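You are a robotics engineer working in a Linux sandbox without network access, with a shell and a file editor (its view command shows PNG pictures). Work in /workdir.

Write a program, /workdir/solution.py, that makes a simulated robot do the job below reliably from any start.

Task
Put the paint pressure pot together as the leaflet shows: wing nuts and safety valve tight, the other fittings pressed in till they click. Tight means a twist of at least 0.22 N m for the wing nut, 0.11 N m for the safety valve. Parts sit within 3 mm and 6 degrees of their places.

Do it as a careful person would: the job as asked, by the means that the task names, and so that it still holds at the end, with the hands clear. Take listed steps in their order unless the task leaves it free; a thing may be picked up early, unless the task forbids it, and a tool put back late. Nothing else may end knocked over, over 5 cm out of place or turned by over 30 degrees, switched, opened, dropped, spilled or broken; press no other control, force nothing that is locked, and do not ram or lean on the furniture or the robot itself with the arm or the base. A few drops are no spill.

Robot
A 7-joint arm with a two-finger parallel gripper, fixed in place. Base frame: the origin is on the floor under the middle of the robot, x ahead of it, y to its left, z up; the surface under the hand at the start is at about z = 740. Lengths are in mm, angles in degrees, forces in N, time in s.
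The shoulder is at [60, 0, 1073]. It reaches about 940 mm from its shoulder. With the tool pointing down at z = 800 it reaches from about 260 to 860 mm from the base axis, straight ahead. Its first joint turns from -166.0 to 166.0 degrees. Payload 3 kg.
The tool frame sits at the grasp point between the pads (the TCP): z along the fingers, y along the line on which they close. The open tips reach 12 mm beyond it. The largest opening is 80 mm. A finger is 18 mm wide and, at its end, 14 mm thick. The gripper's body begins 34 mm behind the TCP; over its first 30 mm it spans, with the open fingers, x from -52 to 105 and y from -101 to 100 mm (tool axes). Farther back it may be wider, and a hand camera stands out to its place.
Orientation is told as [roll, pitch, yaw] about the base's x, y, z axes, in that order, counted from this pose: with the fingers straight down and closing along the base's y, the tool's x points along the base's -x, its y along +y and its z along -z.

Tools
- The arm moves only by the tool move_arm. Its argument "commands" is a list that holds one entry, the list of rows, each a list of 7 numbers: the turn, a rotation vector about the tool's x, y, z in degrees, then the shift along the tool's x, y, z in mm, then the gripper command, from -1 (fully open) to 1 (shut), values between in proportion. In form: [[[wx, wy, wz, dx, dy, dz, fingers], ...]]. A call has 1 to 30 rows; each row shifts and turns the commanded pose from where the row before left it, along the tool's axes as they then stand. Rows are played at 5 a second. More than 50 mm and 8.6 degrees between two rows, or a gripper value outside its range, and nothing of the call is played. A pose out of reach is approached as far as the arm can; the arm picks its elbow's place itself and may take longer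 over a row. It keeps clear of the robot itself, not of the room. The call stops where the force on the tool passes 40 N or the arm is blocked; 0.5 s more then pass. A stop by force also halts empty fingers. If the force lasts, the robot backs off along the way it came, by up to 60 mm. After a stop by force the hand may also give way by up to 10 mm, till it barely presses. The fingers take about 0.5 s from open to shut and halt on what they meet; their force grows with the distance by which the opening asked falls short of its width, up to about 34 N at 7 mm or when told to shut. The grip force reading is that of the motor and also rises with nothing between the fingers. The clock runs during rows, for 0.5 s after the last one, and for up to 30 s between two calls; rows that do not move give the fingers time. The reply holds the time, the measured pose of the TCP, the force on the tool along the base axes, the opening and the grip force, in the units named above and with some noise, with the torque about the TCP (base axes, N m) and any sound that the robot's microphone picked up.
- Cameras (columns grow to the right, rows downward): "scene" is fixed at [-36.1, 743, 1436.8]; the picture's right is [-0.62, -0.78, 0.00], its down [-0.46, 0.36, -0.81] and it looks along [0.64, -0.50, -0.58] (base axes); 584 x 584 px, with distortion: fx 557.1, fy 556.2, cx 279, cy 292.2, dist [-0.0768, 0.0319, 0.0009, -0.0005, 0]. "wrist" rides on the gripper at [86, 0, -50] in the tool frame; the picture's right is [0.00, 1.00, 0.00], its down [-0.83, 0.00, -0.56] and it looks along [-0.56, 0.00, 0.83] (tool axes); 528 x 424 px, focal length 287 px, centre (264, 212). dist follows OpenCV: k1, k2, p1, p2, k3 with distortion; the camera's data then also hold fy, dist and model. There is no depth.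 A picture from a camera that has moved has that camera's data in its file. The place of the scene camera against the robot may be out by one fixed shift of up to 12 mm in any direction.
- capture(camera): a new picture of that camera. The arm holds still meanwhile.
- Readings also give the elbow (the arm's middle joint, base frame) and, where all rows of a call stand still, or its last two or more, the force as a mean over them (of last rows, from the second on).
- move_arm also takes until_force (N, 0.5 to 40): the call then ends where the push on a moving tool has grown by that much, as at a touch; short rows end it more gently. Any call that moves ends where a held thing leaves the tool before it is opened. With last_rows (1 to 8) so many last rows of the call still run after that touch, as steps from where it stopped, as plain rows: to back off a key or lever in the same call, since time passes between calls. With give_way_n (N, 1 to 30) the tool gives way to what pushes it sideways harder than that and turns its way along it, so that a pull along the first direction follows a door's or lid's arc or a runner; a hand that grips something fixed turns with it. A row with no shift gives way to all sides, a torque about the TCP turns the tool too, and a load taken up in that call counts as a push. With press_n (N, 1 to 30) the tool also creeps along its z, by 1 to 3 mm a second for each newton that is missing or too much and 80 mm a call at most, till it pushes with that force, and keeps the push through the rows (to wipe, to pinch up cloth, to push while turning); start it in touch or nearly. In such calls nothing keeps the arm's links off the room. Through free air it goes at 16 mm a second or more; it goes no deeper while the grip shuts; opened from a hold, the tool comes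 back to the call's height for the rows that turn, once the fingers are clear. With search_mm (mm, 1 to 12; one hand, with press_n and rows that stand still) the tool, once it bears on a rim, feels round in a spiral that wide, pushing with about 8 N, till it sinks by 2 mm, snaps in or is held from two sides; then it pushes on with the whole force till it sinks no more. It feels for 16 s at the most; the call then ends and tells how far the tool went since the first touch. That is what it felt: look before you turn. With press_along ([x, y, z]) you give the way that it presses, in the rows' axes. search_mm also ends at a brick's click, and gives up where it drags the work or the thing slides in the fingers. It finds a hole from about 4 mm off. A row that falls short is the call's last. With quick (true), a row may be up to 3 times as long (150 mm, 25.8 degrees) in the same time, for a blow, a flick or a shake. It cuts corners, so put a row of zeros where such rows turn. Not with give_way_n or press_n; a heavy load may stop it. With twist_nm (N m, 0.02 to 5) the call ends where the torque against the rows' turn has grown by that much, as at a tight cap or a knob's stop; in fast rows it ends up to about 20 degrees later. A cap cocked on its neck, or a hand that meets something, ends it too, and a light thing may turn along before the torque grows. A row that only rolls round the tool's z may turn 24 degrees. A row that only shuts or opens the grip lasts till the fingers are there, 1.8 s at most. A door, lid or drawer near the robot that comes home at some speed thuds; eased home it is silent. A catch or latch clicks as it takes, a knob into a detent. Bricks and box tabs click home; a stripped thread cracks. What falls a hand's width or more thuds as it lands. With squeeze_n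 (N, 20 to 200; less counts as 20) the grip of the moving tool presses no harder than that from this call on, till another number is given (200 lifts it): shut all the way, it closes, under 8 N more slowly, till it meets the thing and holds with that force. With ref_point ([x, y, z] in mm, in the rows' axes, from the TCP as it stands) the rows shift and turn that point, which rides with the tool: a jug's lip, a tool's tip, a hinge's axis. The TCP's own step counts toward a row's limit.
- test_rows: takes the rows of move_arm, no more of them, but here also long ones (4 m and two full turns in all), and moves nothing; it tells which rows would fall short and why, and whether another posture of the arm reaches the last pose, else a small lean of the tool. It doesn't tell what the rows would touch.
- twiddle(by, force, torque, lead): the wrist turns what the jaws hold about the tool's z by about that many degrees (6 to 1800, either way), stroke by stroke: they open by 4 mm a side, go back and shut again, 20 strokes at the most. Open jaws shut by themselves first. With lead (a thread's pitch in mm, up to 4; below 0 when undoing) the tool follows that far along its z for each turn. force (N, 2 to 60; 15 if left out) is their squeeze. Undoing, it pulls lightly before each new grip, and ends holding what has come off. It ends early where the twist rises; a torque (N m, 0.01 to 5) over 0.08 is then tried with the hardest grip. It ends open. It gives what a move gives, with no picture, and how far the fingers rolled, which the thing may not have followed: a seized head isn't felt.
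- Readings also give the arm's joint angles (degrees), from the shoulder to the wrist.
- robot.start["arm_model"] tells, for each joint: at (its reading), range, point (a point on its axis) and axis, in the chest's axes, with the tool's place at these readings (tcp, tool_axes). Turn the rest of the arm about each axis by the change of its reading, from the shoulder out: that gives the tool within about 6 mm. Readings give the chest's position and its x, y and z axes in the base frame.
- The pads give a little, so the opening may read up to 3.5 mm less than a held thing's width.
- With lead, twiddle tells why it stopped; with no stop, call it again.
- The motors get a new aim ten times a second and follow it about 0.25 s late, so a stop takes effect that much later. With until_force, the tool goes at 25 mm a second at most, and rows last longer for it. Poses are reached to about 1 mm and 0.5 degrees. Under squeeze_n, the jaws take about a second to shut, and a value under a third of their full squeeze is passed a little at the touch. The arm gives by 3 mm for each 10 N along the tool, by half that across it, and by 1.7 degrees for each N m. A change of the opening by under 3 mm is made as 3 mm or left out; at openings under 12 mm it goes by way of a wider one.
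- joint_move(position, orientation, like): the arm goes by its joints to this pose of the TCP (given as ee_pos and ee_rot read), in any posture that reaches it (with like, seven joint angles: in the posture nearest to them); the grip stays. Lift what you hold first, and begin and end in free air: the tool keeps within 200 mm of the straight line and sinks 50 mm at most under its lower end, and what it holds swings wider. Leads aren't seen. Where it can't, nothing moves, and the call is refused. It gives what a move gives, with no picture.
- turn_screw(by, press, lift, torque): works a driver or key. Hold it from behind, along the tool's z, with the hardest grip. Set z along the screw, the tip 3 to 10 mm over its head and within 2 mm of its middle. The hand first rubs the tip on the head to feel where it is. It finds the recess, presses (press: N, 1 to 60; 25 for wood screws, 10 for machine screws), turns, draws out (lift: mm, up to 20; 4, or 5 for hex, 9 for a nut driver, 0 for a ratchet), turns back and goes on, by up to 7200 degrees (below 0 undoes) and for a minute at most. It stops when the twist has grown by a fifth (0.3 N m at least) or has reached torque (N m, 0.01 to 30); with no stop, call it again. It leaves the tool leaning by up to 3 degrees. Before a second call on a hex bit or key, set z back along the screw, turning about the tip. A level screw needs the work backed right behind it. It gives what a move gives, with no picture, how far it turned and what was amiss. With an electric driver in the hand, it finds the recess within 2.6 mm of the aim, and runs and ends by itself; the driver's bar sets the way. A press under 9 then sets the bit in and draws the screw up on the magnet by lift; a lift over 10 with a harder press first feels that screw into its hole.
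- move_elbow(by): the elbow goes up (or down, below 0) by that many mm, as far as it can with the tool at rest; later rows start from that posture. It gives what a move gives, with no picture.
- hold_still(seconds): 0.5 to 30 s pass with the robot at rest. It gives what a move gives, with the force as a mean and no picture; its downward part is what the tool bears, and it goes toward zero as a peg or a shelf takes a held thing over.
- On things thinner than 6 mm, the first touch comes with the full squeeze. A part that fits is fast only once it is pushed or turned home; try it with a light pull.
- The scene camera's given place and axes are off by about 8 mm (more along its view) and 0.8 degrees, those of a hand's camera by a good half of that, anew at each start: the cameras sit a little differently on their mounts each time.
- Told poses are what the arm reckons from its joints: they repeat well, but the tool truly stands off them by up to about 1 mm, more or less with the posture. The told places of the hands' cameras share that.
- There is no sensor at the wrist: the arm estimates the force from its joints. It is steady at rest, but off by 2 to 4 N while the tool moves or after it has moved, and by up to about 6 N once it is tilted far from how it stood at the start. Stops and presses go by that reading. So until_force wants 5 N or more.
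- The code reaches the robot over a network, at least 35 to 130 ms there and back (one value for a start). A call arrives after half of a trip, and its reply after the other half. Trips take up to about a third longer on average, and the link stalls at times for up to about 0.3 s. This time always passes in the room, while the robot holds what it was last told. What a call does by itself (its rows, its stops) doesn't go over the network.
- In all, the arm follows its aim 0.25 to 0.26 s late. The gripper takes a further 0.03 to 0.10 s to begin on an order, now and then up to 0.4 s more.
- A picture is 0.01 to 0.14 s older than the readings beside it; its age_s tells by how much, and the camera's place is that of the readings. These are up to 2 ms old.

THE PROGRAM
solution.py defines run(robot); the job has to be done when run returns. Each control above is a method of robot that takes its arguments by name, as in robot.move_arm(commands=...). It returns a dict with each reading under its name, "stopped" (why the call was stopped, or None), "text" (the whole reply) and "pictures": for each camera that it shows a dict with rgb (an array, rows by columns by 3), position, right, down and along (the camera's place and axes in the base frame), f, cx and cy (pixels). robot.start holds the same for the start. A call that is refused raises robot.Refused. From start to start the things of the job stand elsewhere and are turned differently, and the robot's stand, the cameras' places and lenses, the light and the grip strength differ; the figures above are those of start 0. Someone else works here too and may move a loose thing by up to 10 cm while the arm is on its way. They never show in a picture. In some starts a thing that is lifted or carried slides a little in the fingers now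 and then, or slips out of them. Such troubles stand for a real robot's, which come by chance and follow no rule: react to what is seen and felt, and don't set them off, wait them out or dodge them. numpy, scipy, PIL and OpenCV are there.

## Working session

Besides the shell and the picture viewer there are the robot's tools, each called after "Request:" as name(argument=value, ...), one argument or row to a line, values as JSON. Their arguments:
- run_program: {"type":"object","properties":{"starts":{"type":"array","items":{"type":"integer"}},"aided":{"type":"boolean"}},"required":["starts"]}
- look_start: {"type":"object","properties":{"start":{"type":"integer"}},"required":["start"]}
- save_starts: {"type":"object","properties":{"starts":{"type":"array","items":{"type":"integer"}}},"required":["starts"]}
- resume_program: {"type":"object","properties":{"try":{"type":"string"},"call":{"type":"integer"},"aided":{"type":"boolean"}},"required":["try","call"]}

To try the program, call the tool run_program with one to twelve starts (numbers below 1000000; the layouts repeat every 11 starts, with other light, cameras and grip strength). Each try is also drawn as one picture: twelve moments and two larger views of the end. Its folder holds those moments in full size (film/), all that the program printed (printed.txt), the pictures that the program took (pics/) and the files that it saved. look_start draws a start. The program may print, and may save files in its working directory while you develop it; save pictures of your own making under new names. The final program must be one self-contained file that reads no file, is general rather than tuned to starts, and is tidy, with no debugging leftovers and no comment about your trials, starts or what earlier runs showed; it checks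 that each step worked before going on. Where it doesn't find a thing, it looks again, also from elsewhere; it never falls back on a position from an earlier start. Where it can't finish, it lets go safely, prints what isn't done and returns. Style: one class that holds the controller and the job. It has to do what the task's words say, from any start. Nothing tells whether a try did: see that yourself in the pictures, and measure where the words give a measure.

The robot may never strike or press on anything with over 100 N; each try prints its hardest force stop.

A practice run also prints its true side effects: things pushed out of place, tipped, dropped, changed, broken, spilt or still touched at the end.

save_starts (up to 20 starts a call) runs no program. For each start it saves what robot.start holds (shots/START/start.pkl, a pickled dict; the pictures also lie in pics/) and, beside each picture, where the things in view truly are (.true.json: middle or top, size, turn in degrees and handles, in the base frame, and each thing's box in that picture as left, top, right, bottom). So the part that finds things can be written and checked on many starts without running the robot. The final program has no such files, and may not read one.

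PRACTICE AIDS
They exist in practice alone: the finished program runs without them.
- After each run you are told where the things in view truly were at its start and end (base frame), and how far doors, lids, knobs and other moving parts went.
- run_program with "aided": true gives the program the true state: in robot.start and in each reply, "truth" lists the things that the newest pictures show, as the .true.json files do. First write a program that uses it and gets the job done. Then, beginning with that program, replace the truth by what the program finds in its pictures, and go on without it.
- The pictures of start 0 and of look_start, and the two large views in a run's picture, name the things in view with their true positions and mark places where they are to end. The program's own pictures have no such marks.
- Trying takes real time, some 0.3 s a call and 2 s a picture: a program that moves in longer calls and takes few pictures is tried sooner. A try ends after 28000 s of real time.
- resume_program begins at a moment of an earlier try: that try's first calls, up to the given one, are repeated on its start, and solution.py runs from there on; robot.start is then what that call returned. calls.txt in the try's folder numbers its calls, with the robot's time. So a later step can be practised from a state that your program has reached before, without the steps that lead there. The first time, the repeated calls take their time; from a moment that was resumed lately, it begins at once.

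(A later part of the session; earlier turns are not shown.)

```bash
cd /workdir && cat src/e_see.py
```

```text
    # ------------------------------------------------------------ seeing

    def look(self):
        """A view from the hand's camera. Up to three pictures are averaged if they are grainy."""
        shots = []
        for _ in range(3):
            picture = self.robot.capture(camera="wrist")["pictures"]["wrist"]
            shots.append(picture["rgb"])
            view = make_view({**picture, "rgb": np.mean(shots, 0)})
            if view.faint < 0.19:
                break
        view.tool, view.pose = self.tool, self.tool @ self.camera
        view.screens = [(fingers(round(self.opening) - 1), view.tool), (PALM[:1], view.tool)]
        return view

    def overhead(self, point, height, twist=0.0):
        return self.drawn_in(self.pose_of(np.array([*point[:2], height, 0, 0, 0, twist])))

    def find_board(self):
        """Finds the board in the room, moving the hand aside and looking with its camera too if need be."""
        for azimuth in (0, 60, -30, 30, None):
            for camera in ("scene", "wrist"):
                board = find_bench(make_view(self.robot.capture(camera=camera)["pictures"][camera]), self.shoulder)
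                if board is not None:
                    return board
            if azimuth is not None:
                self.move(self.overhead(place(frame(*self.shoulder, azimuth), (480, 0, 0)), 1180))
        raise RuntimeError("the board doesn't show")

    def calibrate(self):
        """Looks at the pot with the wrist turned all round, which shows how the camera sits on the hand."""
        board = self.find_board()
        self.move(self.overhead(board[:3, 3], self.tool[2, 3]), self.overhead(board[:3, 3], 1090))
        view = self.look()
        board = slide(view, BENCH, board, grid(80, 5), slack=3)[1]
        board = fit([view], BENCH, board, (9, 9, 9, 1, 1, 3), spans=(10, 8, 5, 3, 2))
        board, shape, views, poses = levelled(raised_to(board, BOARD_HEIGHT)), SHAPES["pot"], [], []
        for aside, height, twist in ((0, 1030, -90), (-110, 1010, 0), (110, 1010, 0), (0, 1030, 90), (0, 1030, 180),
                                     (0, 960, 180), (0, 960, 0)):
            self.move(self.overhead(place(board, (0, aside, 0)), height, twist))
            views.append(self.look())
            pose = slide(views[-1], shape, board, grid(36, 2), slack=3)[1]
            poses.append(fit(views[-1:], shape, pose, (9, 9, 9, 1, 1, 3), spans=(10, 8, 5, 3, 2, 2)))
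        mount, pot = fit_mount(views, shape, poses)
        if credit(views, shape, pot, ()) < 0.35:
            raise RuntimeError("the pot doesn't show clearly")
        self.camera, self.board, self.pot.pose = mount, pot, pot

    def loose(self):
        return [part for part in self.parts if not part.placed and part is not self.held]

    def unclaimed(self, part, pose):
        """Whether a part may be at this pose: no other is known to be there, and it wasn't sought there in vain."""
        spots = [place(other.pose, middle_of(other.kind)) for other in self.parts
                 if other is not part and other.pose is not None]
        spots += [spot for kind, spot in self.bare_spots if kind == part.kind]
        return all(norm(place(pose, middle_of(part.kind)) - spot) > 15 for spot in spots)

    def hunt(self, part, views, centre, reach):
        """The likeliest poses of a part in the views, best first.

        At the first look only nuts are thought to lie. Later, a small part may also lean in any way.
        """
        def judged(matches):
            found = (refine(views, kind, pose, others) for _, pose in matches)
            return best_of((score, pose) for score, pose in found if self.unclaimed(part, pose)
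                           and not touches([(SHAPES[kind], shifted(pose, 4 * UP))], others[:1], -3))

        kind, others, matches = part.kind, self.bodies(part), []
        views = [without(view, others) for view in views]
        for lying in (False, True) if kind == "nut" or kind in LYING and self.surveys else (False,):
            rough = resting_matches(views, kind, resting_poses(kind, lying), self.board, centre, reach, others)
            matches += best_of(rough, 4 + int(reach / (30 if lying else 100)))
        found = judged(matches)
        if self.surveys and not is_large(kind) and (kind in BRASS or not found or found[0][0] < 0.45):
            middles = [place(pose, middle_of(kind)) for _, pose in best_of(matches) if self.unclaimed(part, pose)]
            spots = brass_spots(views) if kind in BRASS else distinct(middles, 15)[:4]
            found += judged(best_of(tumbled_matches(views, kind, spots, others), 10))
        return best_of(found)

    def likeliest(self, part, found, least):
        return next((pose for score, pose in best_of(found) if score > least and self.unclaimed(part, pose)), None)

    def refit(self, part, views, pose, doubt):
        others = self.bodies(part)
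        pose = fit(views, SHAPES[part.kind], pose, doubt, others)
        return credit(views, SHAPES[part.kind], pose, others), pose

    def survey(self):
        """Passes along the board, each time in another way, and finds all the loose parts anew."""
        x, yaw, height = ((-170, 0, 1000), (-60, 90, 1030), (-170, 0, 1000), (40, -60, 1030))[self.surveys % 4]
        views, found = [], {}
        for y in (-390, -130, 130, 390):
            self.travel(self.drawn_in(raised_to(self.board @ pointing(x, y, 0, yaw), height)))
            views.append(self.look())
        for part in self.loose():
            part.pose = None
        self.board = fit(views, BOARD, self.board, (2, 2, 0.01, 0.01, 0.01, 1), self.bodies()[1:])
        for part in self.loose():
            if part.kind in HOLDERS:
                score, pose = self.refit(part, views, self.board @ frame(*HOLDERS[part.kind]), (3, 3, 1, 1, 1, 3))
                part.pose = pose if score > 0.38 and self.unclaimed(part, pose) else None
        for part in sorted(self.loose(), key=lambda part: part.kind == "nut"):
            if part.pose is None:
                if part.kind not in found:
                    found[part.kind] = self.hunt(part, views, self.board[:3, 3], 600)
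                part.pose = self.likeliest(part, found[part.kind], 0.38)
                part.hints += found[part.kind] if part.pose is None else []
        self.surveys += 1

    def locate(self, part):
        """Looks at a part from where the hand is. Tells whether it is there."""
        views, centre = [self.look()], place(part.pose, middle_of(part.kind))
        found = [self.refit(part, views, part.pose, (3, 3, 1, 2, 2, 5))]
        if part.kind not in HOLDERS or found[0][0] < 0.55:
            found += self.hunt(part, views, centre, 20)
        score, part.pose = best_of(found)[0]
        if score < 0.33:
            part.pose, part.last_seen = None, centre
            self.bare_spots = [*self.bare_spots[-9:], (part.kind, centre)]
        else:
            part.hints = []
        return part.pose is not None

    def look_for(self, part):
        """Looks for a part that has gone: from three sides round the place where it was last, then all over.

        If it shows clearly nowhere, the best hint so far is taken, for a closer look to decide.
        """
        if part.last_seen is not None:
            centre, part.last_seen, views = part.last_seen, None, []
            for twist in (0, 90, -90):
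                self.travel(self.drawn_in(self.overhead(centre, 1010, twist) @ frame(x=40)))
                views.append(self.look())
            found = self.hunt(part, views, centre, 170)
            part.pose, part.hints = self.likeliest(part, found, 0.38), part.hints + found
        if part.pose is None:
            self.survey()
        if part.pose is None:
            part.pose = self.likeliest(part, part.hints, 0.2)
        if part.pose is None:
            self.bare_spots = self.bare_spots[1:]
            raise RuntimeError(f"the {part.kind} doesn't show anywhere")

    def look_at_hold(self, view):
        """Measures how the held part sits in the fingers; between the pads it can slide and swivel.

        One view tells little of how far away the part is, so a shift in any way but down needs clear signs.
        """
        part, others = self.held, self.bodies()
        self.hold[1, 3] = np.sign(self.hold[1, 3]) * part.wall
        shape, thought = SHAPES[part.kind], view.tool @ self.hold
        firm, loose = ((3, 1, 0.3, 1, 3, 1),) * 2 if part.wall else ((0.25, 1, 2, 0.3, 3, 1), (2, 1, 1, 0.3, 3, 1))
        down = np.outer(np.arange(-9, 21), -UP)
        anyway = np.vstack([grid(15, 1.5)[:, (0, 2, 1)] + (0, y, 6) for y in (-1, 0, 1)]) @ view.tool[:3, :3].T
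        swivels, spins = (range(-10, 11, 5), range(-9, 10, 3)) if part.kind == "lid" else (range(-30, 31, 5), [0])
        turns = [view.tool @ frame(pitch=swivel) @ self.hold @ frame(yaw=spin)
                 for swivel, spin in product(swivels, spins)]
        starts = [(thought, firm, 0), (slide(view, shape, thought, down, others, gap=3)[1], firm, 0.03)]
        starts += [(pose, loose, 0.08)
                   for _, pose in best_of((slide(view, shape, turn, anyway, others, gap=3) for turn in turns), 3)]
        poses = [(fit([view], shape, pose, doubt, others, axes=view.tool), cost) for pose, doubt, cost in starts]
        score, pose = best_of((support(view, shape, pose, others)[0] - cost, pose) for pose, cost in poses)[0]
        if score < 0.2:
            raise RuntimeError(f"the {part.kind} doesn't show in the fingers")
        self.hold = inverse(view.tool) @ fit([view], shape, pose, firm, others, (2, 1.5, 1.5), view.tool)
        return score

    def look_at_pot(self, view):
        """Follows the pot, with all that is on it, if it has shifted or turned. The lid has a little play."""
        lid, fitted = self.part("lid"), [self.pot, *(part for part in self.parts if part.placed)]
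        on_studs = [self.pot, *(part for part in fitted if part.kind == "nut")]
        groups = ((lid, fitted, 1), (self.pot, on_studs, 0.4)) if lid.placed else ((self.pot, fitted, 1),)
        for base, riders, doubt in groups:
            shape, others = SHAPES[base.kind], self.bodies(base) + self.load(view.tool)
            yaws = (0, 4, -4, 8, -8, 12, -12) if base is lid else (0,)
            poses = [fit([view], shape, base.pose @ frame(yaw=yaw), (doubt, doubt, 0.01, 0.01, 0.01, doubt ** 3),
                         others) for yaw in yaws]
            scores, visible = np.array([support(view, shape, pose, others) for pose in poses]).T
            best = np.argmax(scores - 0.04 * np.sign(np.abs(yaws)))
            if scores[best] > 0.4 and visible[best] > 0.1:
                shift = poses[best] @ inverse(base.pose)
                for thing in riders:
                    thing.pose = shift @ thing.pose

    def part(self, kind):
        return self.pot if kind == "pot" else next(part for part in self.parts if part.kind == kind)
```

```bash
cd /workdir && cat src/f_job.py
```

```text
    # ------------------------------------------------------------ taking parts

    def seat_of(self, part):
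        return self.part(part.on).pose @ frame(*part.seat)

    def plan_seat(self, part, hold):
        """The tool's pose at which a part, held like that, is let go on its seat; None if there is none."""
        seat = shifted(self.seat_of(part), UP * part.stop)
        tools = [seat @ frame(yaw=yaw) @ inverse(hold) for yaw in range(0, 360, 360 if part.kind == "lid" else 10)]
        tools = [tool for tool in tools
                 if self.in_reach(tool) and self.in_reach(shifted(tool, UP * (part.entry - part.stop + 12)))]
        tools.sort(key=lambda tool: abs(self.posture(tool)[6] - 45))
        slack, opening = UP * (3.5 if part.wall else 1), part.width + 0.4 * part.spare
        return next((tool for margin in (7, 4, 2, 0.5) for tool in tools
                     if self.has_room(shifted(tool, slack), opening, margin, part)), None)

    def upright_grips(self, part):
        """Ways to take a standing part, as (cost, tool pose, opening, what is done with it next).

        A ring that has caught on the pot's lip is taken a little higher, on its raised side. A nut that stands too
        near something is taken by its wings and set down elsewhere.
        """
        pose, nut = levelled(part.pose) if tilt(part.pose) < 6 else part.pose, part.kind == "nut"
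        sides, rises = ((1, -1), (0, 2.2)) if part.wall else ((0,), (0,))
        for yaw, lean in product(range(0, 360, 15), range(-28, 29, 4)):
            if nut and yaw % 180:
                for cost, height in ((120, 18),) if yaw % 90 else ((80, 18), (90, 26)):
                    yield cost + abs(lean), pose @ frame(yaw=yaw) @ pointing(z=height, lean=lean), 52, "lay"
                continue
            for side, rise, (extra, share) in product(sides, rises, ((0, 1), (20, 0.5))):
                tool = pose @ frame(yaw=yaw) @ pointing(0, side * part.wall, part.grip + rise, 0, lean)
                higher = place(inverse(part.pose), tool[:3, 3])[2] - part.grip
                yield 2 * abs(lean) + 6 * rise * higher + extra, tool, part.width + share * part.spare, "fit"

    def lying_grips(self, part):
        """Ways to take a part that lies on its side.

        A nut is best pinched by the tips of its wings, with these towards the camera, and then stood up. A fitting
        taken with the hand leaning over its top can be fitted in that grip. Else the part is laid down elsewhere.
        """
        nut, skin = part.kind == "nut", place(part.pose, skin_of(SHAPES[part.kind]))
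        spots = NUT_PINCHES if nut else [(0, z) for z in (part.grip, part.grip + 4, *np.arange(6, part.grip - 5, 15))]
        for across, along in spots:
            point = place(part.pose, (across, 0, along))
            under = ground_under(self.board, [point, place(part.pose, (0, 0, 3))])
            ground = max([skin[:, 2].min() - 3, *under[under < point[2]]])
            for turn, lean in product(range(-180, 180, 10), (0, 12, -12, 24, -25, -27, 40, 45, 50)):
                low = ground + 0.5 + FINGERTIP * np.cos(np.radians(lean)) + 10 * np.sin(np.radians(abs(lean)))
                tool = pointing(*point[:2], low if nut else max(low, point[2]),
                                heading(part.pose[:3, 2]) + turn + 180 * nut, lean)
                local = place(inverse(tool), skin)
                width = 2 * np.abs(local[np.abs(local[:, 0]) < 14, 1]).max(initial=0)
                skew = min(abs(wrapped(turn, 180)), 0.5 * abs(wrapped(turn - 90, 180)))
                then, cost = "lay", 140 if skew > 10 else 90 if abs(wrapped(turn, 180)) <= 10 else 100
                if nut and not across and along > 12 and abs(turn) <= 10 and tilt(part.pose) + lean < 101:
                    then, cost = "stand", 40
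                elif not nut and along >= part.grip and abs(turn) <= 10 and tilt(part.pose) - lean < 52:
                    then, cost = "fit", tilt(part.pose) - lean
                cost += 0.4 * skew + 0.3 * abs(lean)
                cost += abs(along - 17) - 17 + 2 * abs(across) if nut else 0.3 * abs(along - part.grip)
                for extra, spare, rise in ((0, 12 if nut else 20, 0), (6, 7 if nut else 10, 0), (9, 12, 3)):
                    if width + spare < 80:
                        yield cost + extra, shifted(tool, UP * rise), width + spare, then

    def plan_grip(self, part):
        """The best way to take a part that leaves the hand room; its cost is infinite if there is none."""
        options, twist = [], self.posture(self.tool)[6]
        for cost, tool, width, then in self.upright_grips(part) if standing(part) else self.lying_grips(part):
            cost += 0.02 * (abs(self.posture(tool)[6] - twist) + abs(self.posture(tool)[6] - 45))
            cost += 30 * sum(apart(tool, failed) < 15 and abs(tool[:3, 1] @ failed[:3, 1]) > 0.9
                             for failed in self.failed_grips)
            options += [Record(cost=cost + extra, tool=tool, width=width, then=then, margin=margin, bend=bend)
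                        for extra, margin, bend in ((0, 6, 3), (6, 3, 3), (14, 1.5, 3), (150, 1.5, -26))]
        for grip in sorted(options, key=lambda grip: grip.cost):
            way = [grip.tool, grip.tool @ frame(z=-25), grip.tool @ frame(z=-60), lifted(part, grip.tool)]
            if (all(self.in_reach(pose, grip.bend) for pose in way)
                    and all(self.has_room(pose, grip.width, grip.margin, part) for pose in way)
                    and self.has_room(grip.tool, part.width, grip.margin, part) and self.way_out(way[2])
                    and (grip.then != "fit" or self.plan_seat(part, inverse(grip.tool) @ part.pose) is not None)):
                return grip
        return Record(cost=np.inf, tool=None)

    def choose(self, part):
        """Of like parts, this step gets the one that is easiest to take."""
        likes = [other for other in self.loose() if other.kind == part.kind and other.pose is not None]
        if len(likes) > 1:
            easiest = min(likes, key=lambda other: self.plan_grip(other).cost)
            part.pose, easiest.pose = easiest.pose, part.pose

    def approach(self, part):
        """Brings the hand over a part until a last look finds it where it was thought to be. Gives the grip."""
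        for _ in range(8):
            if part.pose is None:
                self.look_for(part)
            self.choose(part)
            planned = self.plan_grip(part)
            if planned.tool is None:
                self.travel(self.overhead(part.pose[:3, 3], max(part.pose[2, 3] + part.grip + 110, 940)))
            else:
                self.width = planned.width
                self.travel(self.drawn_in(planned.tool @ frame(z=-100 if is_large(part.kind) else -60)))
            if self.locate(part):
                grip = self.plan_grip(part)
                if grip.tool is None:
                    raise RuntimeError(f"the hand can't get at the {part.kind}")
                if (planned.tool is not None and apart(planned.tool, grip.tool) < 12
                        and norm(turn_of(inverse(planned.tool) @ grip.tool)) < 35):
                    return grip
        raise RuntimeError(f"the {part.kind} is never where it seemed to be")

    def pick(self, part, grip):
        """Grips a part and lifts it. For one that lies low, the fingertips go right down onto the ground."""
        self.width = grip.width
        self.failed_grips.append(grip.tool)
        self.move(grip.tool @ frame(z=-40))
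        self.settle(grip.tool @ frame(z=-18), pace=15)
        if not self.creep(grip.tool) and apart(self.tool, grip.tool) > 2.5:
            raise RuntimeError(f"the fingers met something beside the {part.kind}")
        if not standing(part) and touches([(fingers(round(grip.width)), grip.tool)], self.bodies(part), 1.5):
            self.creep(shifted(grip.tool, -UP * 4), pace=1, force=5)
        self.set_fingers(part.shut)
        if abs(self.opening - part.width) > 3 if grip.then == "fit" else self.opening < 5:
            self.set_fingers(grip.width)
            raise RuntimeError(f"the fingers missed the {part.kind}")
        self.held, self.hold = part, inverse(self.tool) @ part.pose
        if grip.then == "fit":
            self.hold = turned(self.hold, swing(self.hold[:3, 2], self.hold[:3, 2] * (1, 0, 1)), (0, 0, 0))
        if not self.creep(lifted(part, self.tool), pace=5, force=18):
            self.let_go(0.4)
            raise RuntimeError(f"the {part.kind} doesn't come free")
        self.failed_grips.pop()
        self.leave_edge()

    def leave_edge(self):
        """Carries what is held away from the table's front edge before it is lifted high."""
        here = place(inverse(self.board), self.tool[:3, 3])
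        inward = shifted(self.tool, self.board[:3, 0] * (-75 - here[0]))
        for goal in (shifted(inward, UP * rise) for rise in range(0, 90, 10) if here[0] < -90):
            if self.in_reach(goal) and self.clear(goal):
                return self.travel(goal)

    def free_spot(self, tools):
        """A clear place on the board for the hand to go through these poses, given as from the origin."""
        tools = [shifted(tool, UP * max(0, 1.5 - place(tool, skin_of(fingers(60)))[:, 2].min())) for tool in tools]
        spots = [self.board @ frame(x, y) for x in range(-190, 121, 10) for y in range(-420, 421, 10)]
        spots.sort(key=lambda spot: apart(spot, self.tool) + 2 * apart(spot, self.board @ frame(-110, 240)))
        for margin, spot in product((3, 1), spots):
            if not touches([(ELBOW_ROOM, spot)], self.bodies(), margin - 1):
                for twist in (105, 120, 90, 75, 135, 45, 0, -60, -90):
                    turned_spot = frame(*spot[:3, 3], self.azimuth(spot) + twist)
                    poses = [turned_spot @ tool for tool in tools]
                    if (all(self.in_reach(pose) for pose in (turned_spot @ pointing(z=80), *poses))
                            and all(self.has_room(pose, 60, margin) for pose in poses)
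                            and not touches(self.load(shifted(poses[0], UP * 9)), self.bodies(), 4)):
                        return turned_spot
        raise RuntimeError("there is no free place on the board")

    def let_go(self, share):
        """Frees the held part, by that share of the fingers' spare room."""
        part, self.held = self.held, None
        part.pose = self.tool @ self.hold
        self.set_fingers(self.opening + share * part.spare)

    def put_down(self):
        """Sets the held part down on a free place, so that it is easy to take again; its top end is not left low."""
        part = self.held
        hanging = self.tool @ self.hold
        way = -self.tool[:3, 0] if tilt(hanging) < 45 else hanging[:3, 2] * (-1 if part.kind == "nut" else 1)
        by = np.clip(tilt(hanging) - 98, 0, 24) if tilt(self.tool) > 174 else 0
        righting = swing(hanging[:3, 2], UP) * by / max(tilt(hanging), 1)
        tool = frame(yaw=-heading(way)) @ turned(shifted(self.tool, -self.tool[:3, 3]), righting)
        skin = np.vstack([place(self.hold, skin_of(SHAPES[part.kind])), skin_of(fingers(round(self.opening)))])
        tool = shifted(tool, -UP * place(tool, skin)[:, 2].min())
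        again = pointing(*place(tool @ self.hold, (0, 0, part.grip))[:2], max(tool[2, 3], 16) + 3,
                         lean=45 if tilt(hanging) > 45 and part.kind != "nut" else 0)
        tool = self.free_spot([tool, tool @ frame(z=-45), again, again @ frame(z=-60)]) @ tool
        self.travel(shifted(tool, UP * 30))
        self.creep(shifted(tool, UP * 0.5), pace=1.5, force=6)
        self.let_go(0.8)
        self.move(self.tool @ frame(z=-40))

    def set_aside(self):
        """Empties the hand: a part goes back into its holder if it can, else onto a free place."""
        part = self.held
        if part.kind in HOLDERS:
            home = Record(**{**vars(part), "on": "pot", "seat": HOLDERS[part.kind]})
            with suppress(RuntimeError):
                self.bring(home)
                self.lower(home)
                self.let_go(0.8)
            self.back_off()
        if self.held:
            self.put_down()

    def stand_up(self, nut):
        """Leans the hand over and drags the nut's foot on the board, so that it swivels upright between the pads."""
        pivot = place(self.hold, (0, 0, 15)) * (1, 0, 1)
        arc = [pointing(17.2 * np.sin(angle) - 18.4, 0, 17.2 * np.cos(angle) - 0.8, lean=50) @ frame(*-pivot)
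               for angle in np.linspace(np.radians(-10) - np.arcsin(self.hold[2, 2]), np.radians(36), 5)]
        way_in = [pointing(*arc[0][:3, 3] + UP * rise, lean=lean) for rise, lean in ((34, 0), (31, 25), (28, 50))]
        way_in += [shifted(arc[0], UP * 16)]
        spot = self.free_spot([arc[0], arc[-1], *way_in])
        arc, way_in = ([spot @ pose for pose in poses] for poses in (arc, way_in))
        self.travel(way_in[0])
        self.move(*way_in[1:])
        self.settle(shifted(arc[0], UP * 8), pace=15)
        self.creep(shifted(arc[0], -UP * 5), pace=1.2, force=5)
        self.play([shifted(pose, self.tool[:3, 3] - arc[0][:3, 3])
                   for start, end in zip(arc, arc[1:]) for pose in self.line(start, end, 1.5)])
        self.let_go(1)
        nut.pose = spot @ frame(yaw=90)
        self.move(shifted(self.tool, UP * 25), *way_in[2::-1])

    def fetch(self, part):
        """Takes a part up in a grip in which it can be fitted."""
        for _ in range(6):
            grip = self.approach(part)
            self.pick(part, grip)
            if grip.then == "fit":
                return
            if grip.then == "stand" and self.opening > 36:
                self.stand_up(part)
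            else:
                self.put_down()
        raise RuntimeError(f"the {part.kind} won't stand up")

    # ------------------------------------------------------------ fitting them

    def aimed(self, part, height):
        """The tool's pose, near its present one, that holds the part in line with its seat, that far above it."""
        seat, now = self.seat_of(part) @ frame(z=height), self.tool @ self.hold
        if part.kind == "lid":
            return seat @ inverse(self.hold)
        return shifted(turned(self.tool, swing(now[:3, 2], seat[:3, 2]), now[:3, 3]), seat[:3, 3] - now[:3, 3])

    def off_seat(self, part):
        return place(inverse(self.seat_of(part)), (self.tool @ self.hold)[:3, 3])

    def above_seat(self, part):
        return self.off_seat(part)[2]

    def line_up(self, part, height):
        """Brings the held part in line with its seat by sight, and looks again after a large correction."""
        for _ in range(3):
            view = self.look()
            self.look_at_hold(view)
            self.look_at_pot(view)
            self.settle(self.aimed(part, height), pace=5)
            if norm((self.tool @ self.hold - view.tool @ self.hold)[:2, 3]) < 2.5:
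                return

    def bring(self, part):
        """Carries the held part to just over its seat."""
        self.look_at_hold(self.look())
        tool = self.plan_seat(part, self.hold)
        if tool is None:
            raise RuntimeError(f"the {part.kind} can't be fitted as it is held")
        self.travel(shifted(tool, UP * (part.entry - part.stop + 12)))
        self.line_up(part, part.entry + 4)

    def push(self, rows, **options):
        """Lets the arm press straight down, however the hand leans."""
        self.play([self.tool] * rows, press_along=(-UP @ self.tool[:3, :3]).tolist(), **options)

    def feel_for_seat(self, part, radius):
        """Rubs the held part round on the rim till it sinks. As that may drag the pot, it looks where the part went."""
        self.push(3, press_n=5, search_mm=radius)
        view = self.look()
        self.look_at_hold(view)
        self.look_at_pot(view)
        if norm(self.off_seat(part)[:2]) > 5:
            raise RuntimeError(f"the {part.kind} went down beside its seat")

    def lower(self, part):
        """Lowers the held part till it is home. If it rests on the rim it is aimed anew, then felt into place."""
        for radius in (0, 3, 5, None):
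            if self.above_seat(part) > part.entry:
                self.creep(self.aimed(part, part.stop if part.entry < 50 else part.entry - 12), pace=2, force=7)
            if part.stop + 8 < self.above_seat(part) < part.entry - 5:
                if self.creep(shifted(self.tool, UP * (part.stop + 6 - self.above_seat(part))), pace=5):
                    if part.kind == "liner":
                        self.line_up(part, 3)
                        self.line_up(part, part.stop)
                    else:
                        self.creep(shifted(self.tool, UP * (part.stop - self.above_seat(part))), pace=2)
            if self.above_seat(part) < part.stop + (7 if part.kind in PUSH_FITS else 3.5):
                return
            if radius is None or part.wall:
                raise RuntimeError(f"the {part.kind} doesn't go in")
            if radius:
                self.feel_for_seat(part, radius)
            elif self.above_seat(part) > part.entry - 2:
                self.line_up(part, part.entry + 3)

    def press_home(self, part):
        """Presses a push fit in till it clicks, or till it stands a light pull."""
        for force in (21, 28):
            self.push(10, press_n=force)
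            self.play([shifted(self.tool, UP * 0.5 * force)] * 2)
            if self.clicked or not self.creep(shifted(self.tool, UP * 7), pace=1.2, force=7):
                return
        raise RuntimeError(f"the {part.kind} doesn't click")

    def insert(self, part):
        self.bring(part)
        self.clicked = False
        self.lower(part)
        if part.kind in PUSH_FITS:
            self.press_home(part)
        self.let_go(0.4)
        part.placed, part.turned = True, 0.0
        seat = self.seat_of(part)
        part.pose = seat if part.kind in ("lid", *PUSH_FITS) else raised_to(part.pose, seat[2, 3])

    def feel_twist(self, screw, rest):
        """Turns on by small steps till the twist is enough. Gives the twist that goes when the fingers open."""
        for _ in range(7):
            self.roll(2.5)
            torque = self.reply["wrist_torque"][2]
            if torque - rest > 1.4 * screw.enough:
                break
        self.set_fingers(screw.open)
        return torque - self.reply["wrist_torque"][2]

    def tighten(self, part):
        """Screws a nut or the valve down, stroke by stroke, till the wrist feels that it is tight. Tells whether it is.

        The valve is gripped. The jaws only fork a nut's hub and push its wings, which allows the hand to lean.
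        """
        screw, seat = SCREWS[part.kind], self.seat_of(part)
        base = (seat[:3, 3] + raised_to(part.pose, seat[2, 3])[:3, 3]) / 2
        outward = heading(base - self.shoulder)
        middle = next(posture for posture in (np.array([*base + UP * screw.height, *-lean * frame(yaw=outward)[:3, 1], 45])
                                              for lean in range(30)) if self.in_reach(self.pose_of(posture)))

        def pose_at(twist):
            return self.pose_of(np.append(middle[:6], twist))

        face = heading(part.pose[:3, 0]) + screw.phase - outward
        if apart(self.tool, pose_at(0)) > 15:
            self.width = screw.open
            self.travel(shifted(pose_at(face + screw.period * ((185 - face) // screw.period)), UP * 30))
        self.set_fingers(screw.open)
        self.settle(pose_at(self.posture(self.tool)[6]), pace=8)
        for _ in range(24):
            first = face + screw.period * ((185 - face) // screw.period)
            self.roll(self.posture(self.tool)[6] - first)
            rest, self.width = self.reply["wrist_torque"][2], screw.shut
            left = screw.travel - part.turned
            pace = 23 if left > 420 else 11 if left > 60 else 5
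            self.roll(min(first + 78, 28 * pace), pace, twist_nm=screw.stop)
            loaded = self.reply["stopped"] or self.reply["wrist_torque"][2] - rest > screw.enough
            torque = self.feel_twist(screw, rest) if loaded else 0.0
            twist, self.width = self.posture(self.tool)[6], screw.open
            face = min(first, twist + screw.lag)
            part.turned += first - face
            part.pose = frame(*base, face + outward - screw.phase)
            if torque > screw.enough:
                return True
            if loaded:
                self.settle(pose_at(twist))
        return False

    def sight(self, part):
        """Where a fitted part shows, as told from its seat; None if it doesn't show clearly."""
        view = self.look()
        self.look_at_pot(view)
        yaws = {"nut": (0, -15, 15), "valve": (0, -20, 20)}.get(part.kind, (0,))
        starts = [shifted(part.pose @ frame(yaw=yaw), shift) for yaw in yaws for shift in grid(2, 2)[::2]]
        doubt = (2, 2, 1, 0.5, 0.5, 1) if part.kind == "liner" else (2, 2, 2, 1, 1, 5)
        score, pose = best_of(self.refit(part, [view], start, doubt) for start in starts)[0]
        return inverse(self.seat_of(part)) @ pose if score > 0.4 else None

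    def inspect(self, part, felt_home):
        """Lifts the hand off a fitted part and looks whether it sits right, from a second side if in doubt.

        A click, or tightness after the full run of the thread, counts for more than an unclear picture.
        """
        self.move(self.drawn_in(shifted(self.tool, UP * 55)), pace=20)
        off = self.sight(part)
        if off is None or not sits_right(part.kind, off):
            twist = self.posture(self.tool)[6]
            self.travel(self.overhead(part.pose[:3, 3], self.tool[2, 3] + 10, twist + (90 if twist < 45 else -90)))
            off = self.sight(part)
        if off is not None and sits_right(part.kind, off):
            if part.kind not in PUSH_FITS:
                part.pose = raised_to(levelled(self.seat_of(part) @ off), self.seat_of(part)[2, 3])
        elif not felt_home:
            part.placed = off is not None and part.kind in SCREWS
            part.pose = None if off is None else self.seat_of(part) @ off
            raise RuntimeError(f"the {part.kind} doesn't sit right")

    # ------------------------------------------------------------ the job

    def assemble(self, part):
        if not part.placed:
            if self.held is not part:
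                self.fetch(part)
            self.insert(part)
        if part.kind in SCREWS:
            tight = self.tighten(part)
            self.inspect(part, tight and part.turned > 0.8 * SCREWS[part.kind].travel)
            if not tight:
                raise RuntimeError(f"the {part.kind} doesn't get tight")
        else:
            self.inspect(part, part.kind in PUSH_FITS and self.clicked)
        part.done = True

    def back_off(self):
        """Gets the hand off whatever it may be touching."""
        if not self.held and self.reply["gripper_force"] > 5:
            self.set_fingers(self.opening + 12)
        self.creep(self.drawn_in(shifted(self.tool, UP * 40)), pace=5, force=15)

    def persist(self, step, *arguments):
        """Tries a step till it works. Every other new try starts afresh, with an empty hand or a new survey."""
        for attempt in range(7):
            try:
                if attempt:
                    self.back_off()
                if attempt in (2, 4, 6) and self.board is not None:
                    self.set_aside() if self.held else self.survey()
                return step(*arguments)
            except (RuntimeError, self.robot.Refused) as trouble:
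                print(f"Trouble: {trouble}")
        raise RuntimeError("a step failed again and again")

    def withdraw(self):
        """Leaves the hand empty and well clear of the work."""
        if self.held:
            self.set_aside()
        if self.board is not None:
            self.travel(self.drawn_in(raised_to(self.tool, max(self.tool[2, 3], 1060))))

    def run(self):
        with suppress(RuntimeError):
            self.persist(self.calibrate)
            self.persist(self.survey)
            for part in self.parts:
                self.persist(self.assemble, part)
        with suppress(RuntimeError):
            self.persist(self.withdraw)
        left = [part.kind for part in self.parts if not part.done]
        print(f"Not done: {', '.join(left)}." if left else "The pot is put together.")


def run(robot):
    PotAssembly(robot).run()
```

```bash
cd /workdir && cat src/d_arm.py src/b_parts.py
```

```text
# ---------------------------------------------------------------- the controller and the job


class PotAssembly:
    """Drives the arm and puts the pot together. A step that goes wrong raises RuntimeError and is tried anew."""

    def __init__(self, robot):
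        self.robot = robot
        self.clicked = False
        self.note(robot.start)
        self.shoulder = np.add(robot.start["chest position"], robot.start["arm_model"]["point"][0])
        self.camera = inverse(self.tool) @ make_view(robot.start["pictures"]["wrist"]).pose
        self.width = 80.0
        self.board = None
        self.surveys = 0
        self.bare_spots, self.failed_grips = [], []
        self.pot = Record(kind="pot", pose=None)
        self.parts = [Record(kind=kind, pose=None, last_seen=None, hints=[], placed=False, done=False, turned=0.0,
                             **vars(how)) for kind, how in LEAFLET]
        self.held = self.hold = None

    # ------------------------------------------------------------ moving

    def note(self, reply):
        self.reply = reply
        self.opening = reply["opening"]
        self.clicked |= any(sound in str(reply.get("heard")) for sound in ("snap", "click"))
        self.tool = frame(*reply["ee_pos"], *reply["ee_rot"][::-1]) @ FINGERS_DOWN

    def rows(self, poses):
        steps = [inverse(start) @ end for start, end in zip([self.tool, *poses], poses)]
        return [[float(value) for value in (*turn_of(step), *step[:3, 3], 1 - self.width / 40)] for step in steps]

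    def play(self, poses, **options):
        """Goes through the poses, one to a row. Tells whether it got to the end."""
        for first in range(0, len(poses), 29):
            self.note(self.robot.move_arm(commands=[self.rows(poses[first:first + 29])], **options))
            if self.held and abs(self.opening - self.held.shut) < 0.9:
                lost, self.held = self.held, None
                lost.pose, lost.last_seen = None, place(self.tool @ self.hold, middle_of(lost.kind))
                raise RuntimeError(f"the {lost.kind} slipped out of the fingers")
            if self.reply["stopped"]:
                return False
        return True

    def roll(self, angle, pace=23.0, **options):
        """Sets the fingers, then turns the tool about its own axis: clockwise from above for a positive angle."""
        count, grip = 1 + int(abs(angle) / pace), 1 - self.width / 40
        rows = [[0, 0, float(step), 0, 0, 0, grip] for step in [0] + [angle / count] * count]
        self.note(self.robot.move_arm(commands=[rows], **options))

    def azimuth(self, pose):
        return heading(pose[:3, 3] - self.shoulder)

    def posture(self, pose):
        """A tool pose as its place, its lean (a rotation vector) and the wrist's turn from straight ahead."""
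        lean = swing(-UP, pose[:3, 2])
        twist = heading(-turned(pose, -lean)[:3, 0]) - self.azimuth(pose)
        return np.array([*pose[:3, 3], *lean, wrapped(twist - 45) + 45])

    def pose_of(self, posture):
        yaw = posture[6] + heading(posture[:3] - self.shoulder)
        return turned(pointing(*posture[:3], yaw), posture[3:6])

    def line(self, start, end, pace=40.0):
        """The rows' poses of a straight move, with the wrist turning the way that its range allows."""
        first, last = self.posture(start), self.posture(end)
        turn = norm(last[3:6] - first[3:6]) + abs(last[6] - first[6])
        turn += 1.4 * abs(wrapped(self.azimuth(end) - self.azimuth(start)))
        count = 1 + int(max(apart(start, end) / pace, turn / 8))
        return [self.pose_of(posture) for posture in np.linspace(first, last, count + 1)[1:]]

    def wrist(self, pose):
        back = place(pose, (0, 0, -207))
        inward = place(inverse(pose), self.shoulder)[:2]
        return shifted(pose, back - pose[:3, 3] + pose[:3, :2] @ (88 * inward / norm(inward)))

    def in_reach(self, pose, least_bend=3.0):
        """Whether the arm is long enough for a pose, and the wrist need neither turn too far nor bend backwards."""
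        arm = self.wrist(pose)[:3, 3] - self.shoulder
        span, posture = norm(arm), self.posture(pose)
        if span > REACH or abs(posture[6] - 45) > 152 or norm(posture[3:6]) > 58:
            return False
        slope = np.arccos((span ** 2 + FOREARM ** 2 - UPPER_ARM ** 2) / (2 * span * FOREARM)) - np.arcsin(arm[2] / span)
        forearm = frame(yaw=heading(arm), pitch=np.degrees(slope) + FOREARM_CRANK)
        return -pose[:3, 2] @ forearm[:3, 2] > np.sin(np.radians(least_bend))

    def drawn_in(self, pose):
        """The pose, moved towards the robot as far as the arm's length asks."""
        while norm(self.wrist(pose)[:3, 3] - self.shoulder) > REACH:
            pose = shifted(pose, -5 * frame(yaw=self.azimuth(pose))[:3, 0])
        return pose

    def bodies(self, *left_out):
        """The (shape, pose) of everything on the bench, but for what is held or left out."""
        things = [thing for thing in (self.pot, *self.parts)
                  if thing.pose is not None and not any(thing is other for other in (self.held, *left_out))]
        return [(BOARD + STANDS + ROOM, self.board), *((SHAPES[thing.kind], thing.pose) for thing in things)]

    def hand(self, pose, width, short=0.0):
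        wrist = self.wrist(pose)
        to_elbow = self.shoulder + 300 * UP - wrist[:3, 3]
        forearm = shifted(wrist, 110 * to_elbow / norm(to_elbow))
        return [(fingers(round(width), short) + PALM, pose), (WRIST, wrist), (WRIST, forearm)]

    def has_room(self, pose, width, margin, *left_out):
        """Whether the hand fits there with that margin all round; only the fingertips may come nearer."""
        return not touches(self.hand(pose, width, margin), self.bodies(*left_out), margin)

    def load(self, pose):
        return [(SHAPES[self.held.kind], pose @ self.hold)] if self.held else []

    def move(self, *goals, pace=40.0):
        """Straight moves through free air."""
        poses = [pose for start, end in zip([self.tool, *goals], goals) for pose in self.line(start, end, pace)]
        if not self.play(poses + poses[-1:]):
            raise RuntimeError(f"the arm was stopped: {self.reply['stopped']}")
        if apart(self.tool, goals[-1]) > 8:
            raise RuntimeError("the arm fell short")

    def unwind(self):
        """Where the elbow has wandered to the side, swings the arm back to its plain posture, high over the bench."""
        if abs(self.reply["joint angles"][2]) > 60:
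            azimuth = self.azimuth(self.pot.pose)
            home = self.overhead(place(frame(*self.shoulder, azimuth), (520, 0, 0)), 1150, 45)
            self.play(self.line(self.tool, self.drawn_in(raised_to(self.tool, 1150))))
            self.note(self.robot.joint_move(position=home[:3, 3].tolist(), orientation=[0, 0, azimuth + 45],
                                            like=[azimuth, -5, 0, 115, 0, 70, -45]))

    def settle(self, goal, pace=40.0):
        """Moves to a pose in free air and takes out what the joints' friction leaves, at the foot of what is held."""
        foot = self.hold if self.held else np.eye(4)
        for _ in range(4):
            if apart(self.tool @ foot, goal @ foot) < 0.7 and norm(turn_of(inverse(self.tool) @ goal)) < 0.8:
                break
            self.move(goal, pace=pace)

    def clear(self, pose):
        """Whether the hand, with what it holds, passes there well clear of everything."""
        return not touches(self.hand(pose, self.opening) + self.load(pose), self.bodies(), 15)

    def way_out(self, pose):
        """The way, from a pose on, by which the hand and its load get out from under the pot's flange; or none."""
        def meets(tool, others, margin):
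            return touches(self.hand(tool, self.opening, margin) + self.load(tool), others, margin)

        way, outward = [pose], heading(pose[:3, 3] - self.pot.pose[:3, 3])
        steps = [6 * UP, *(frame(yaw=outward + aside, pitch=-rise)[:3, 0] * 6
                           for aside in (0, 40, -40, 70, -70) for rise in (45, 0))]
        while way and meets(way[-1], [(UNDER_FLANGE, self.pot.pose)], 0):
            way = next(([*way, shifted(way[-1], step)] for margin in (5, 2, 0) for step in steps
                        if not meets(shifted(way[-1], step), self.bodies(), margin)), [])
        return way

    def travel(self, goal):
        """Goes up, across and down to a pose, high enough to pass over all that is on the way."""
        self.play(self.way_out(self.tool)[1:], until_force=15)
        self.unwind()
        way_in = self.way_out(goal)[::-1] or [goal]
        for height in np.arange(min(max(self.tool[2, 3], way_in[0][2, 3]), 1190), 1200, 20):
            up, over = (self.drawn_in(raised_to(pose, height)) for pose in (self.tool, way_in[0]))
            if all(self.clear(pose) for pose in self.line(up, over, 25)[:-1]):
                break
        self.move(up, over, *way_in)

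    def creep(self, goal, pace=2.5, force=9):
        """Moves slowly to a pose. Tells whether it got there; a stop after which no force is left doesn't count."""
        before = np.array(self.reply["ft_force"])
        for _ in range(3):
            if self.play(self.line(self.tool, goal, pace), until_force=force):
                return True
            if norm(self.reply["ft_force"] - before) > 0.4 * force:
                break
        return False

    def set_fingers(self, width):
        """Opens or shuts the fingers; if their tips catch on the ground, once more a little higher."""
        self.width = float(np.clip(width, 0, 80))
        if not self.play([self.tool]):
            self.play([shifted(self.tool, UP * 0.6)])


# ---------------------------------------------------------------- the parts, each from its base up

STUDS = [(-58.7, 58.7), (58.7, -58.7), (-58.7, -58.7), (58.7, 58.7)]
WING = np.array([(8.3, 2.4), (17.2, 6.9), (21.2, 15.2), (19.6, 22.1), (13, 22.2), (8.3, 13.2)])

SHAPES = {
    "pot": [cylinder(62.8, 0, 133, bore=59.8), cylinder(95, 125, 130, bore=62.6), cylinder(62, 0, 5),
            *(cylinder(3.9, 130, 157, at) for at in STUDS)],
    "liner": [cylinder(56.4, 0, 122.3, bore=53.2)],
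    "gasket": [cylinder(75.9, 0, 5, bore=64.5)],
    "lid": [cylinder(95.2, 0, 5.8), cylinder(14, 6, 35.6, bore=5.9), cylinder(10.8, 6, 23.4, (0, -50), bore=5),
            cylinder(11.6, 6, 17.6, (0, 45.8), bore=5.2), hexagon(10.4, 6, 18.3, (-50, 0)),
            cylinder(4.8, 18.2, 18.3, (-50, 0)), *(cylinder(4.2, 5.7, 5.8, at) for at in STUDS)],
    "nut": [cylinder(8.4, 0, 12.4, bore=4.1), *(prism(WING * (side, 1), -1.8, 1.8, (0, 2, 1)) for side in (1, -1))],
    "valve": [hexagon(12.4, 11, 24.8), cylinder(5, 2, 11), cylinder(7.8, 24.8, 39.6), cylinder(3, 39.6, 44.8),
              cylinder(5.8, 44.8, 47.8)],
    "tube": [cylinder(10.8, 134.7, 150.6), cylinder(4.7, 0, 134.7), cylinder(6.1, 150.6, 163.8),
             cylinder(6.5, 163.8, 171, top=5.4)],
    "gauge": [cylinder(20.8, 24.4, 41.7), cylinder(5, 0, 24.4), cylinder(18.2, 42.2, 42.3)],
    "regulator": [cylinder(18.1, 17.5, 39.8, smooth=True), cylinder(15.2, 14, 17.5, top=18.1, smooth=True),
                  cylinder(18.1, 39.8, 44.4, top=15, smooth=True), cylinder(15, 30, 50), cylinder(5.2, 0, 14),
                  cylinder(5, 50, 59.2), cylinder(5, 59.2, 62.2, top=3)],
    "knob": [cylinder(15.5, 0, 20.8), cylinder(15.2, 20.8, 23.3, top=11.5, smooth=True),
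             cylinder(11.5, 23.3, 24.9, top=4, smooth=True)],
}


def handling(width, grip, seat, on="lid", spare=20.0, wall=0.0, entry=12.0, stop=0.0):
    """How a part is taken and where it goes.

    The jaws come with spare room (below 0: they spread inside it) and hold it at the opening width, at the height
    grip over its base, and on its wall if that radius is given. Its seat is told from the base of the part that it
    goes on. It first meets that part entry above its seat, and is let go stop above it.
    """
    return Record(width=width, grip=grip, seat=seat, on=on, spare=spare, wall=wall, entry=entry, stop=stop,
                  shut=0.0 if spare > 0 else 80.0)


LEAFLET = [("liner", handling(77.5, 121, (0, 0, 5), "pot", spare=-24, entry=128, stop=1)),
           ("gasket", handling(11, 13, (0, 0, 130), "pot", wall=70.2, entry=3, stop=2.6)),
           ("lid", handling(28, 26, (0, 0, 135), "pot", spare=14, entry=22)),
           *(("nut", handling(16.5, 16, (*stud, 141), "pot", entry=16, stop=8)) for stud in STUDS),
           ("valve", handling(22.5, 25.4, (-50, 0, 8), entry=10.5, stop=5)),
           ("tube", handling(21.5, 151, (0, 45.8, -117), entry=134.5)),
           ("gauge", handling(41, 36, (0, -50, 10), entry=13)),
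           ("regulator", handling(35.5, 35, (0, 0, 21.7), entry=14)),
           ("knob", handling(31, 18, (0, 0, 50.8), "regulator"))]
PUSH_FITS = ("tube", "gauge", "regulator", "knob")

# The jaws work at height over the seat, between the openings shut and open. They fit at phase from the part's x axis
# and again every period degrees, and turn by lag before the part follows. It goes down in about travel degrees.
# A stroke ends at the twist stop (N m); the twist that is enough is twice the one asked for.
SCREWS = {"nut": Record(height=20.5, shut=20, open=52, phase=0, period=180, lag=37, travel=2200, stop=0.55, enough=0.44),
          "valve": Record(height=27, shut=0, open=34, phase=30, period=60, lag=0, travel=1150, stop=0.35, enough=0.22)}

# The board that the kit lies on and what stands round it, from the middle of the pot's foot.
BOARD_HEIGHT = 752.0
BOARD = [box(-215, 145, -450, 450, -12, 0), box(-175, -125, -195, -145, 0, 60), box(-175, -125, -395, -202, 0, 20)]
STANDS = [*(box(-40, 120, y - 5, y + 5, 0, 12) for y in (-235, -165)),
          *(box(-45, 75, y - 5, y + 5, 0, 12) for y in (190, 290)),
          *(cylinder(3.3, 0, 13, (-170, y)) for y in (180, 250, 320, 390)),
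          box(-80, 80, -15, 15, 0, 13), box(-15, 15, -80, 80, 0, 13)]
ROOM = [box(-255, 595, -600, 600, -40, -12), box(-255, 595, -620, -600, -12, 600), box(175, 400, -50, 560, -12, 260)]
BENCH = [*BOARD, *SHAPES["pot"], cylinder(95, 12, 18, (15, 240)), cylinder(76.3, 12, 17, (40, -200), 64.2)]
UNDER_FLANGE = [cylinder(107, 0, 125, bore=63)]
ELBOW_ROOM = [cylinder(40, 4, 45), cylinder(112, 45, 150)]
HOLDERS = {"gasket": (40, -200, 12), "lid": (15, 240, 12), "valve": (-150, -370, 9), "tube": (-150, -170, 0),
           "gauge": (-150, -305, 6), "regulator": (-150, -235, 6)}

# The ways in which a part can lie: how far it is tipped over, and how far rolled about its own axis.
LYING = {"nut": [(90, 0), (90, -25), (90, 25), (124, 0)], "valve": [(94, 0), (94, 30)],
         "tube": [(87.4, 0)], "gauge": [(90, 0), (58, 0)], "regulator": [(90, 0)], "knob": [(90, 0)],
         "gasket": [(over, 0) for over in (15, 30, 45, 60, 72, 84)]}

# Where a lying nut can be pinched: across its axis and along it.
NUT_PINCHES = [(0, 17), (0, 14), (0, 21), (0, 9), (0, 4), (0, -4), *product((-22, -15, 15, 22), (4, 12, 20))]

# Colours: the black and red parts show little green; two others have the middle of their brass at these heights.
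MOST_GREEN = {"gasket": 0.45, "regulator": 0.42, "knob": 0.65}
BRASS = {"valve": 23, "tube": 149}


def middle_of(kind):
    skin = skin_of(SHAPES[kind])
    return (skin.min(0) + skin.max(0)) / 2


def is_large(kind):
    return SHAPES[kind][0].size > 50


def standing(part):
    return tilt(part.pose) < 45 or is_large(part.kind)


def sits_right(kind, off):
    """Whether a part that shows at this pose, told from its seat, is home. Large parts are measured more finely."""
    if is_large(kind):
        return norm(off[:2, 3]) < 2.5 and off[2, 3] + 70 * np.sin(np.radians(tilt(off))) < 1.8
    return norm(off[:2, 3]) < 3 and off[2, 3] < 2.5 and tilt(off) < 6


def resting_poses(kind, lying):
    """The poses in which a part stands, or lies, on level ground, with its middle over the origin."""
    yaws = {"nut": range(0, 180, 15), "lid": range(0, 360, 10), "valve": (0, 20, 40)}.get(kind, (0,))
    turns = [frame(yaw=yaw) for yaw in yaws]
    if kind == "knob":
        turns += [frame(yaw=yaw, roll=25) for yaw in range(0, 360, 60)]
    if lying:
        turns = [frame(yaw=yaw, roll=over) @ frame(yaw=roll)
                 for yaw in range(0, 360, 5 if kind == "tube" else 15) for over, roll in LYING[kind]]
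    poses = [shifted(turn, (*-place(turn, middle_of(kind))[:2], -place(turn, skin_of(SHAPES[kind]))[:, 2].min()))
             for turn in turns]
    return poses + [shifted(pose, UP * 12) for pose in poses if kind in ("gasket", "lid")]


def ground_under(board, points):
    """The height of what lies under each point: the closed pot, a holder, the board or the table; else NaN."""
    flat = place(inverse(board), points) * (1, 1, 0)
    floors = [cylinder(95, 0, 141), *BOARD[::-1], ROOM[0]]
    over = [outside(solid, flat + UP * solid.middle[2]) <= 0 for solid in floors]
    return board[2, 3] + np.select(over, [solid.skin[:, 2].max() for solid in floors], np.nan)


# ---------------------------------------------------------------- the hand, in the tool's axes

FINGERTIP = 12.3
REACH = 708.0
UPPER_ARM, FOREARM, FOREARM_CRANK = 326.6, 392.8, 12.1
PALM = [prism([(-24, -31), (24, -31), (35, -100), (-35, -100)], -105, 105, (0, 2, 1)),
        box(-56, 110, -22, 22, -95, -52), box(70, 110, -22, 22, -52, -41), cylinder(50, -210, -100)]
WRIST = [cylinder(68, -68, 68)]


@lru_cache(maxsize=None)
def fingers(width, short=0.0):
    pad = np.array([(0, FINGERTIP - short), (13.5, FINGERTIP - short), (15, -9), (0, -9)])
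    shank = np.array([(0, -9), (15, -9), (28, -36), (8, -36)])
    return [prism((outline + (width / 2, 0)) * (side, 1), -10, 10, (2, 0, 1))
            for outline in (pad, shank) for side in (1, -1)]


def pointing(x=0.0, y=0.0, z=0.0, yaw=0.0, lean=0.0):
    """A tool pose with the fingers down; a positive lean about the closing axis lifts the camera."""
    return frame(x, y, z, yaw, lean) @ FINGERS_DOWN


def lifted(part, tool):
    """Where the tool goes first with a part: straight up if it stands, maybe in a holder; else back the way it came."""
    return shifted(tool, UP * 20) if standing(part) else tool @ frame(z=-36)
```

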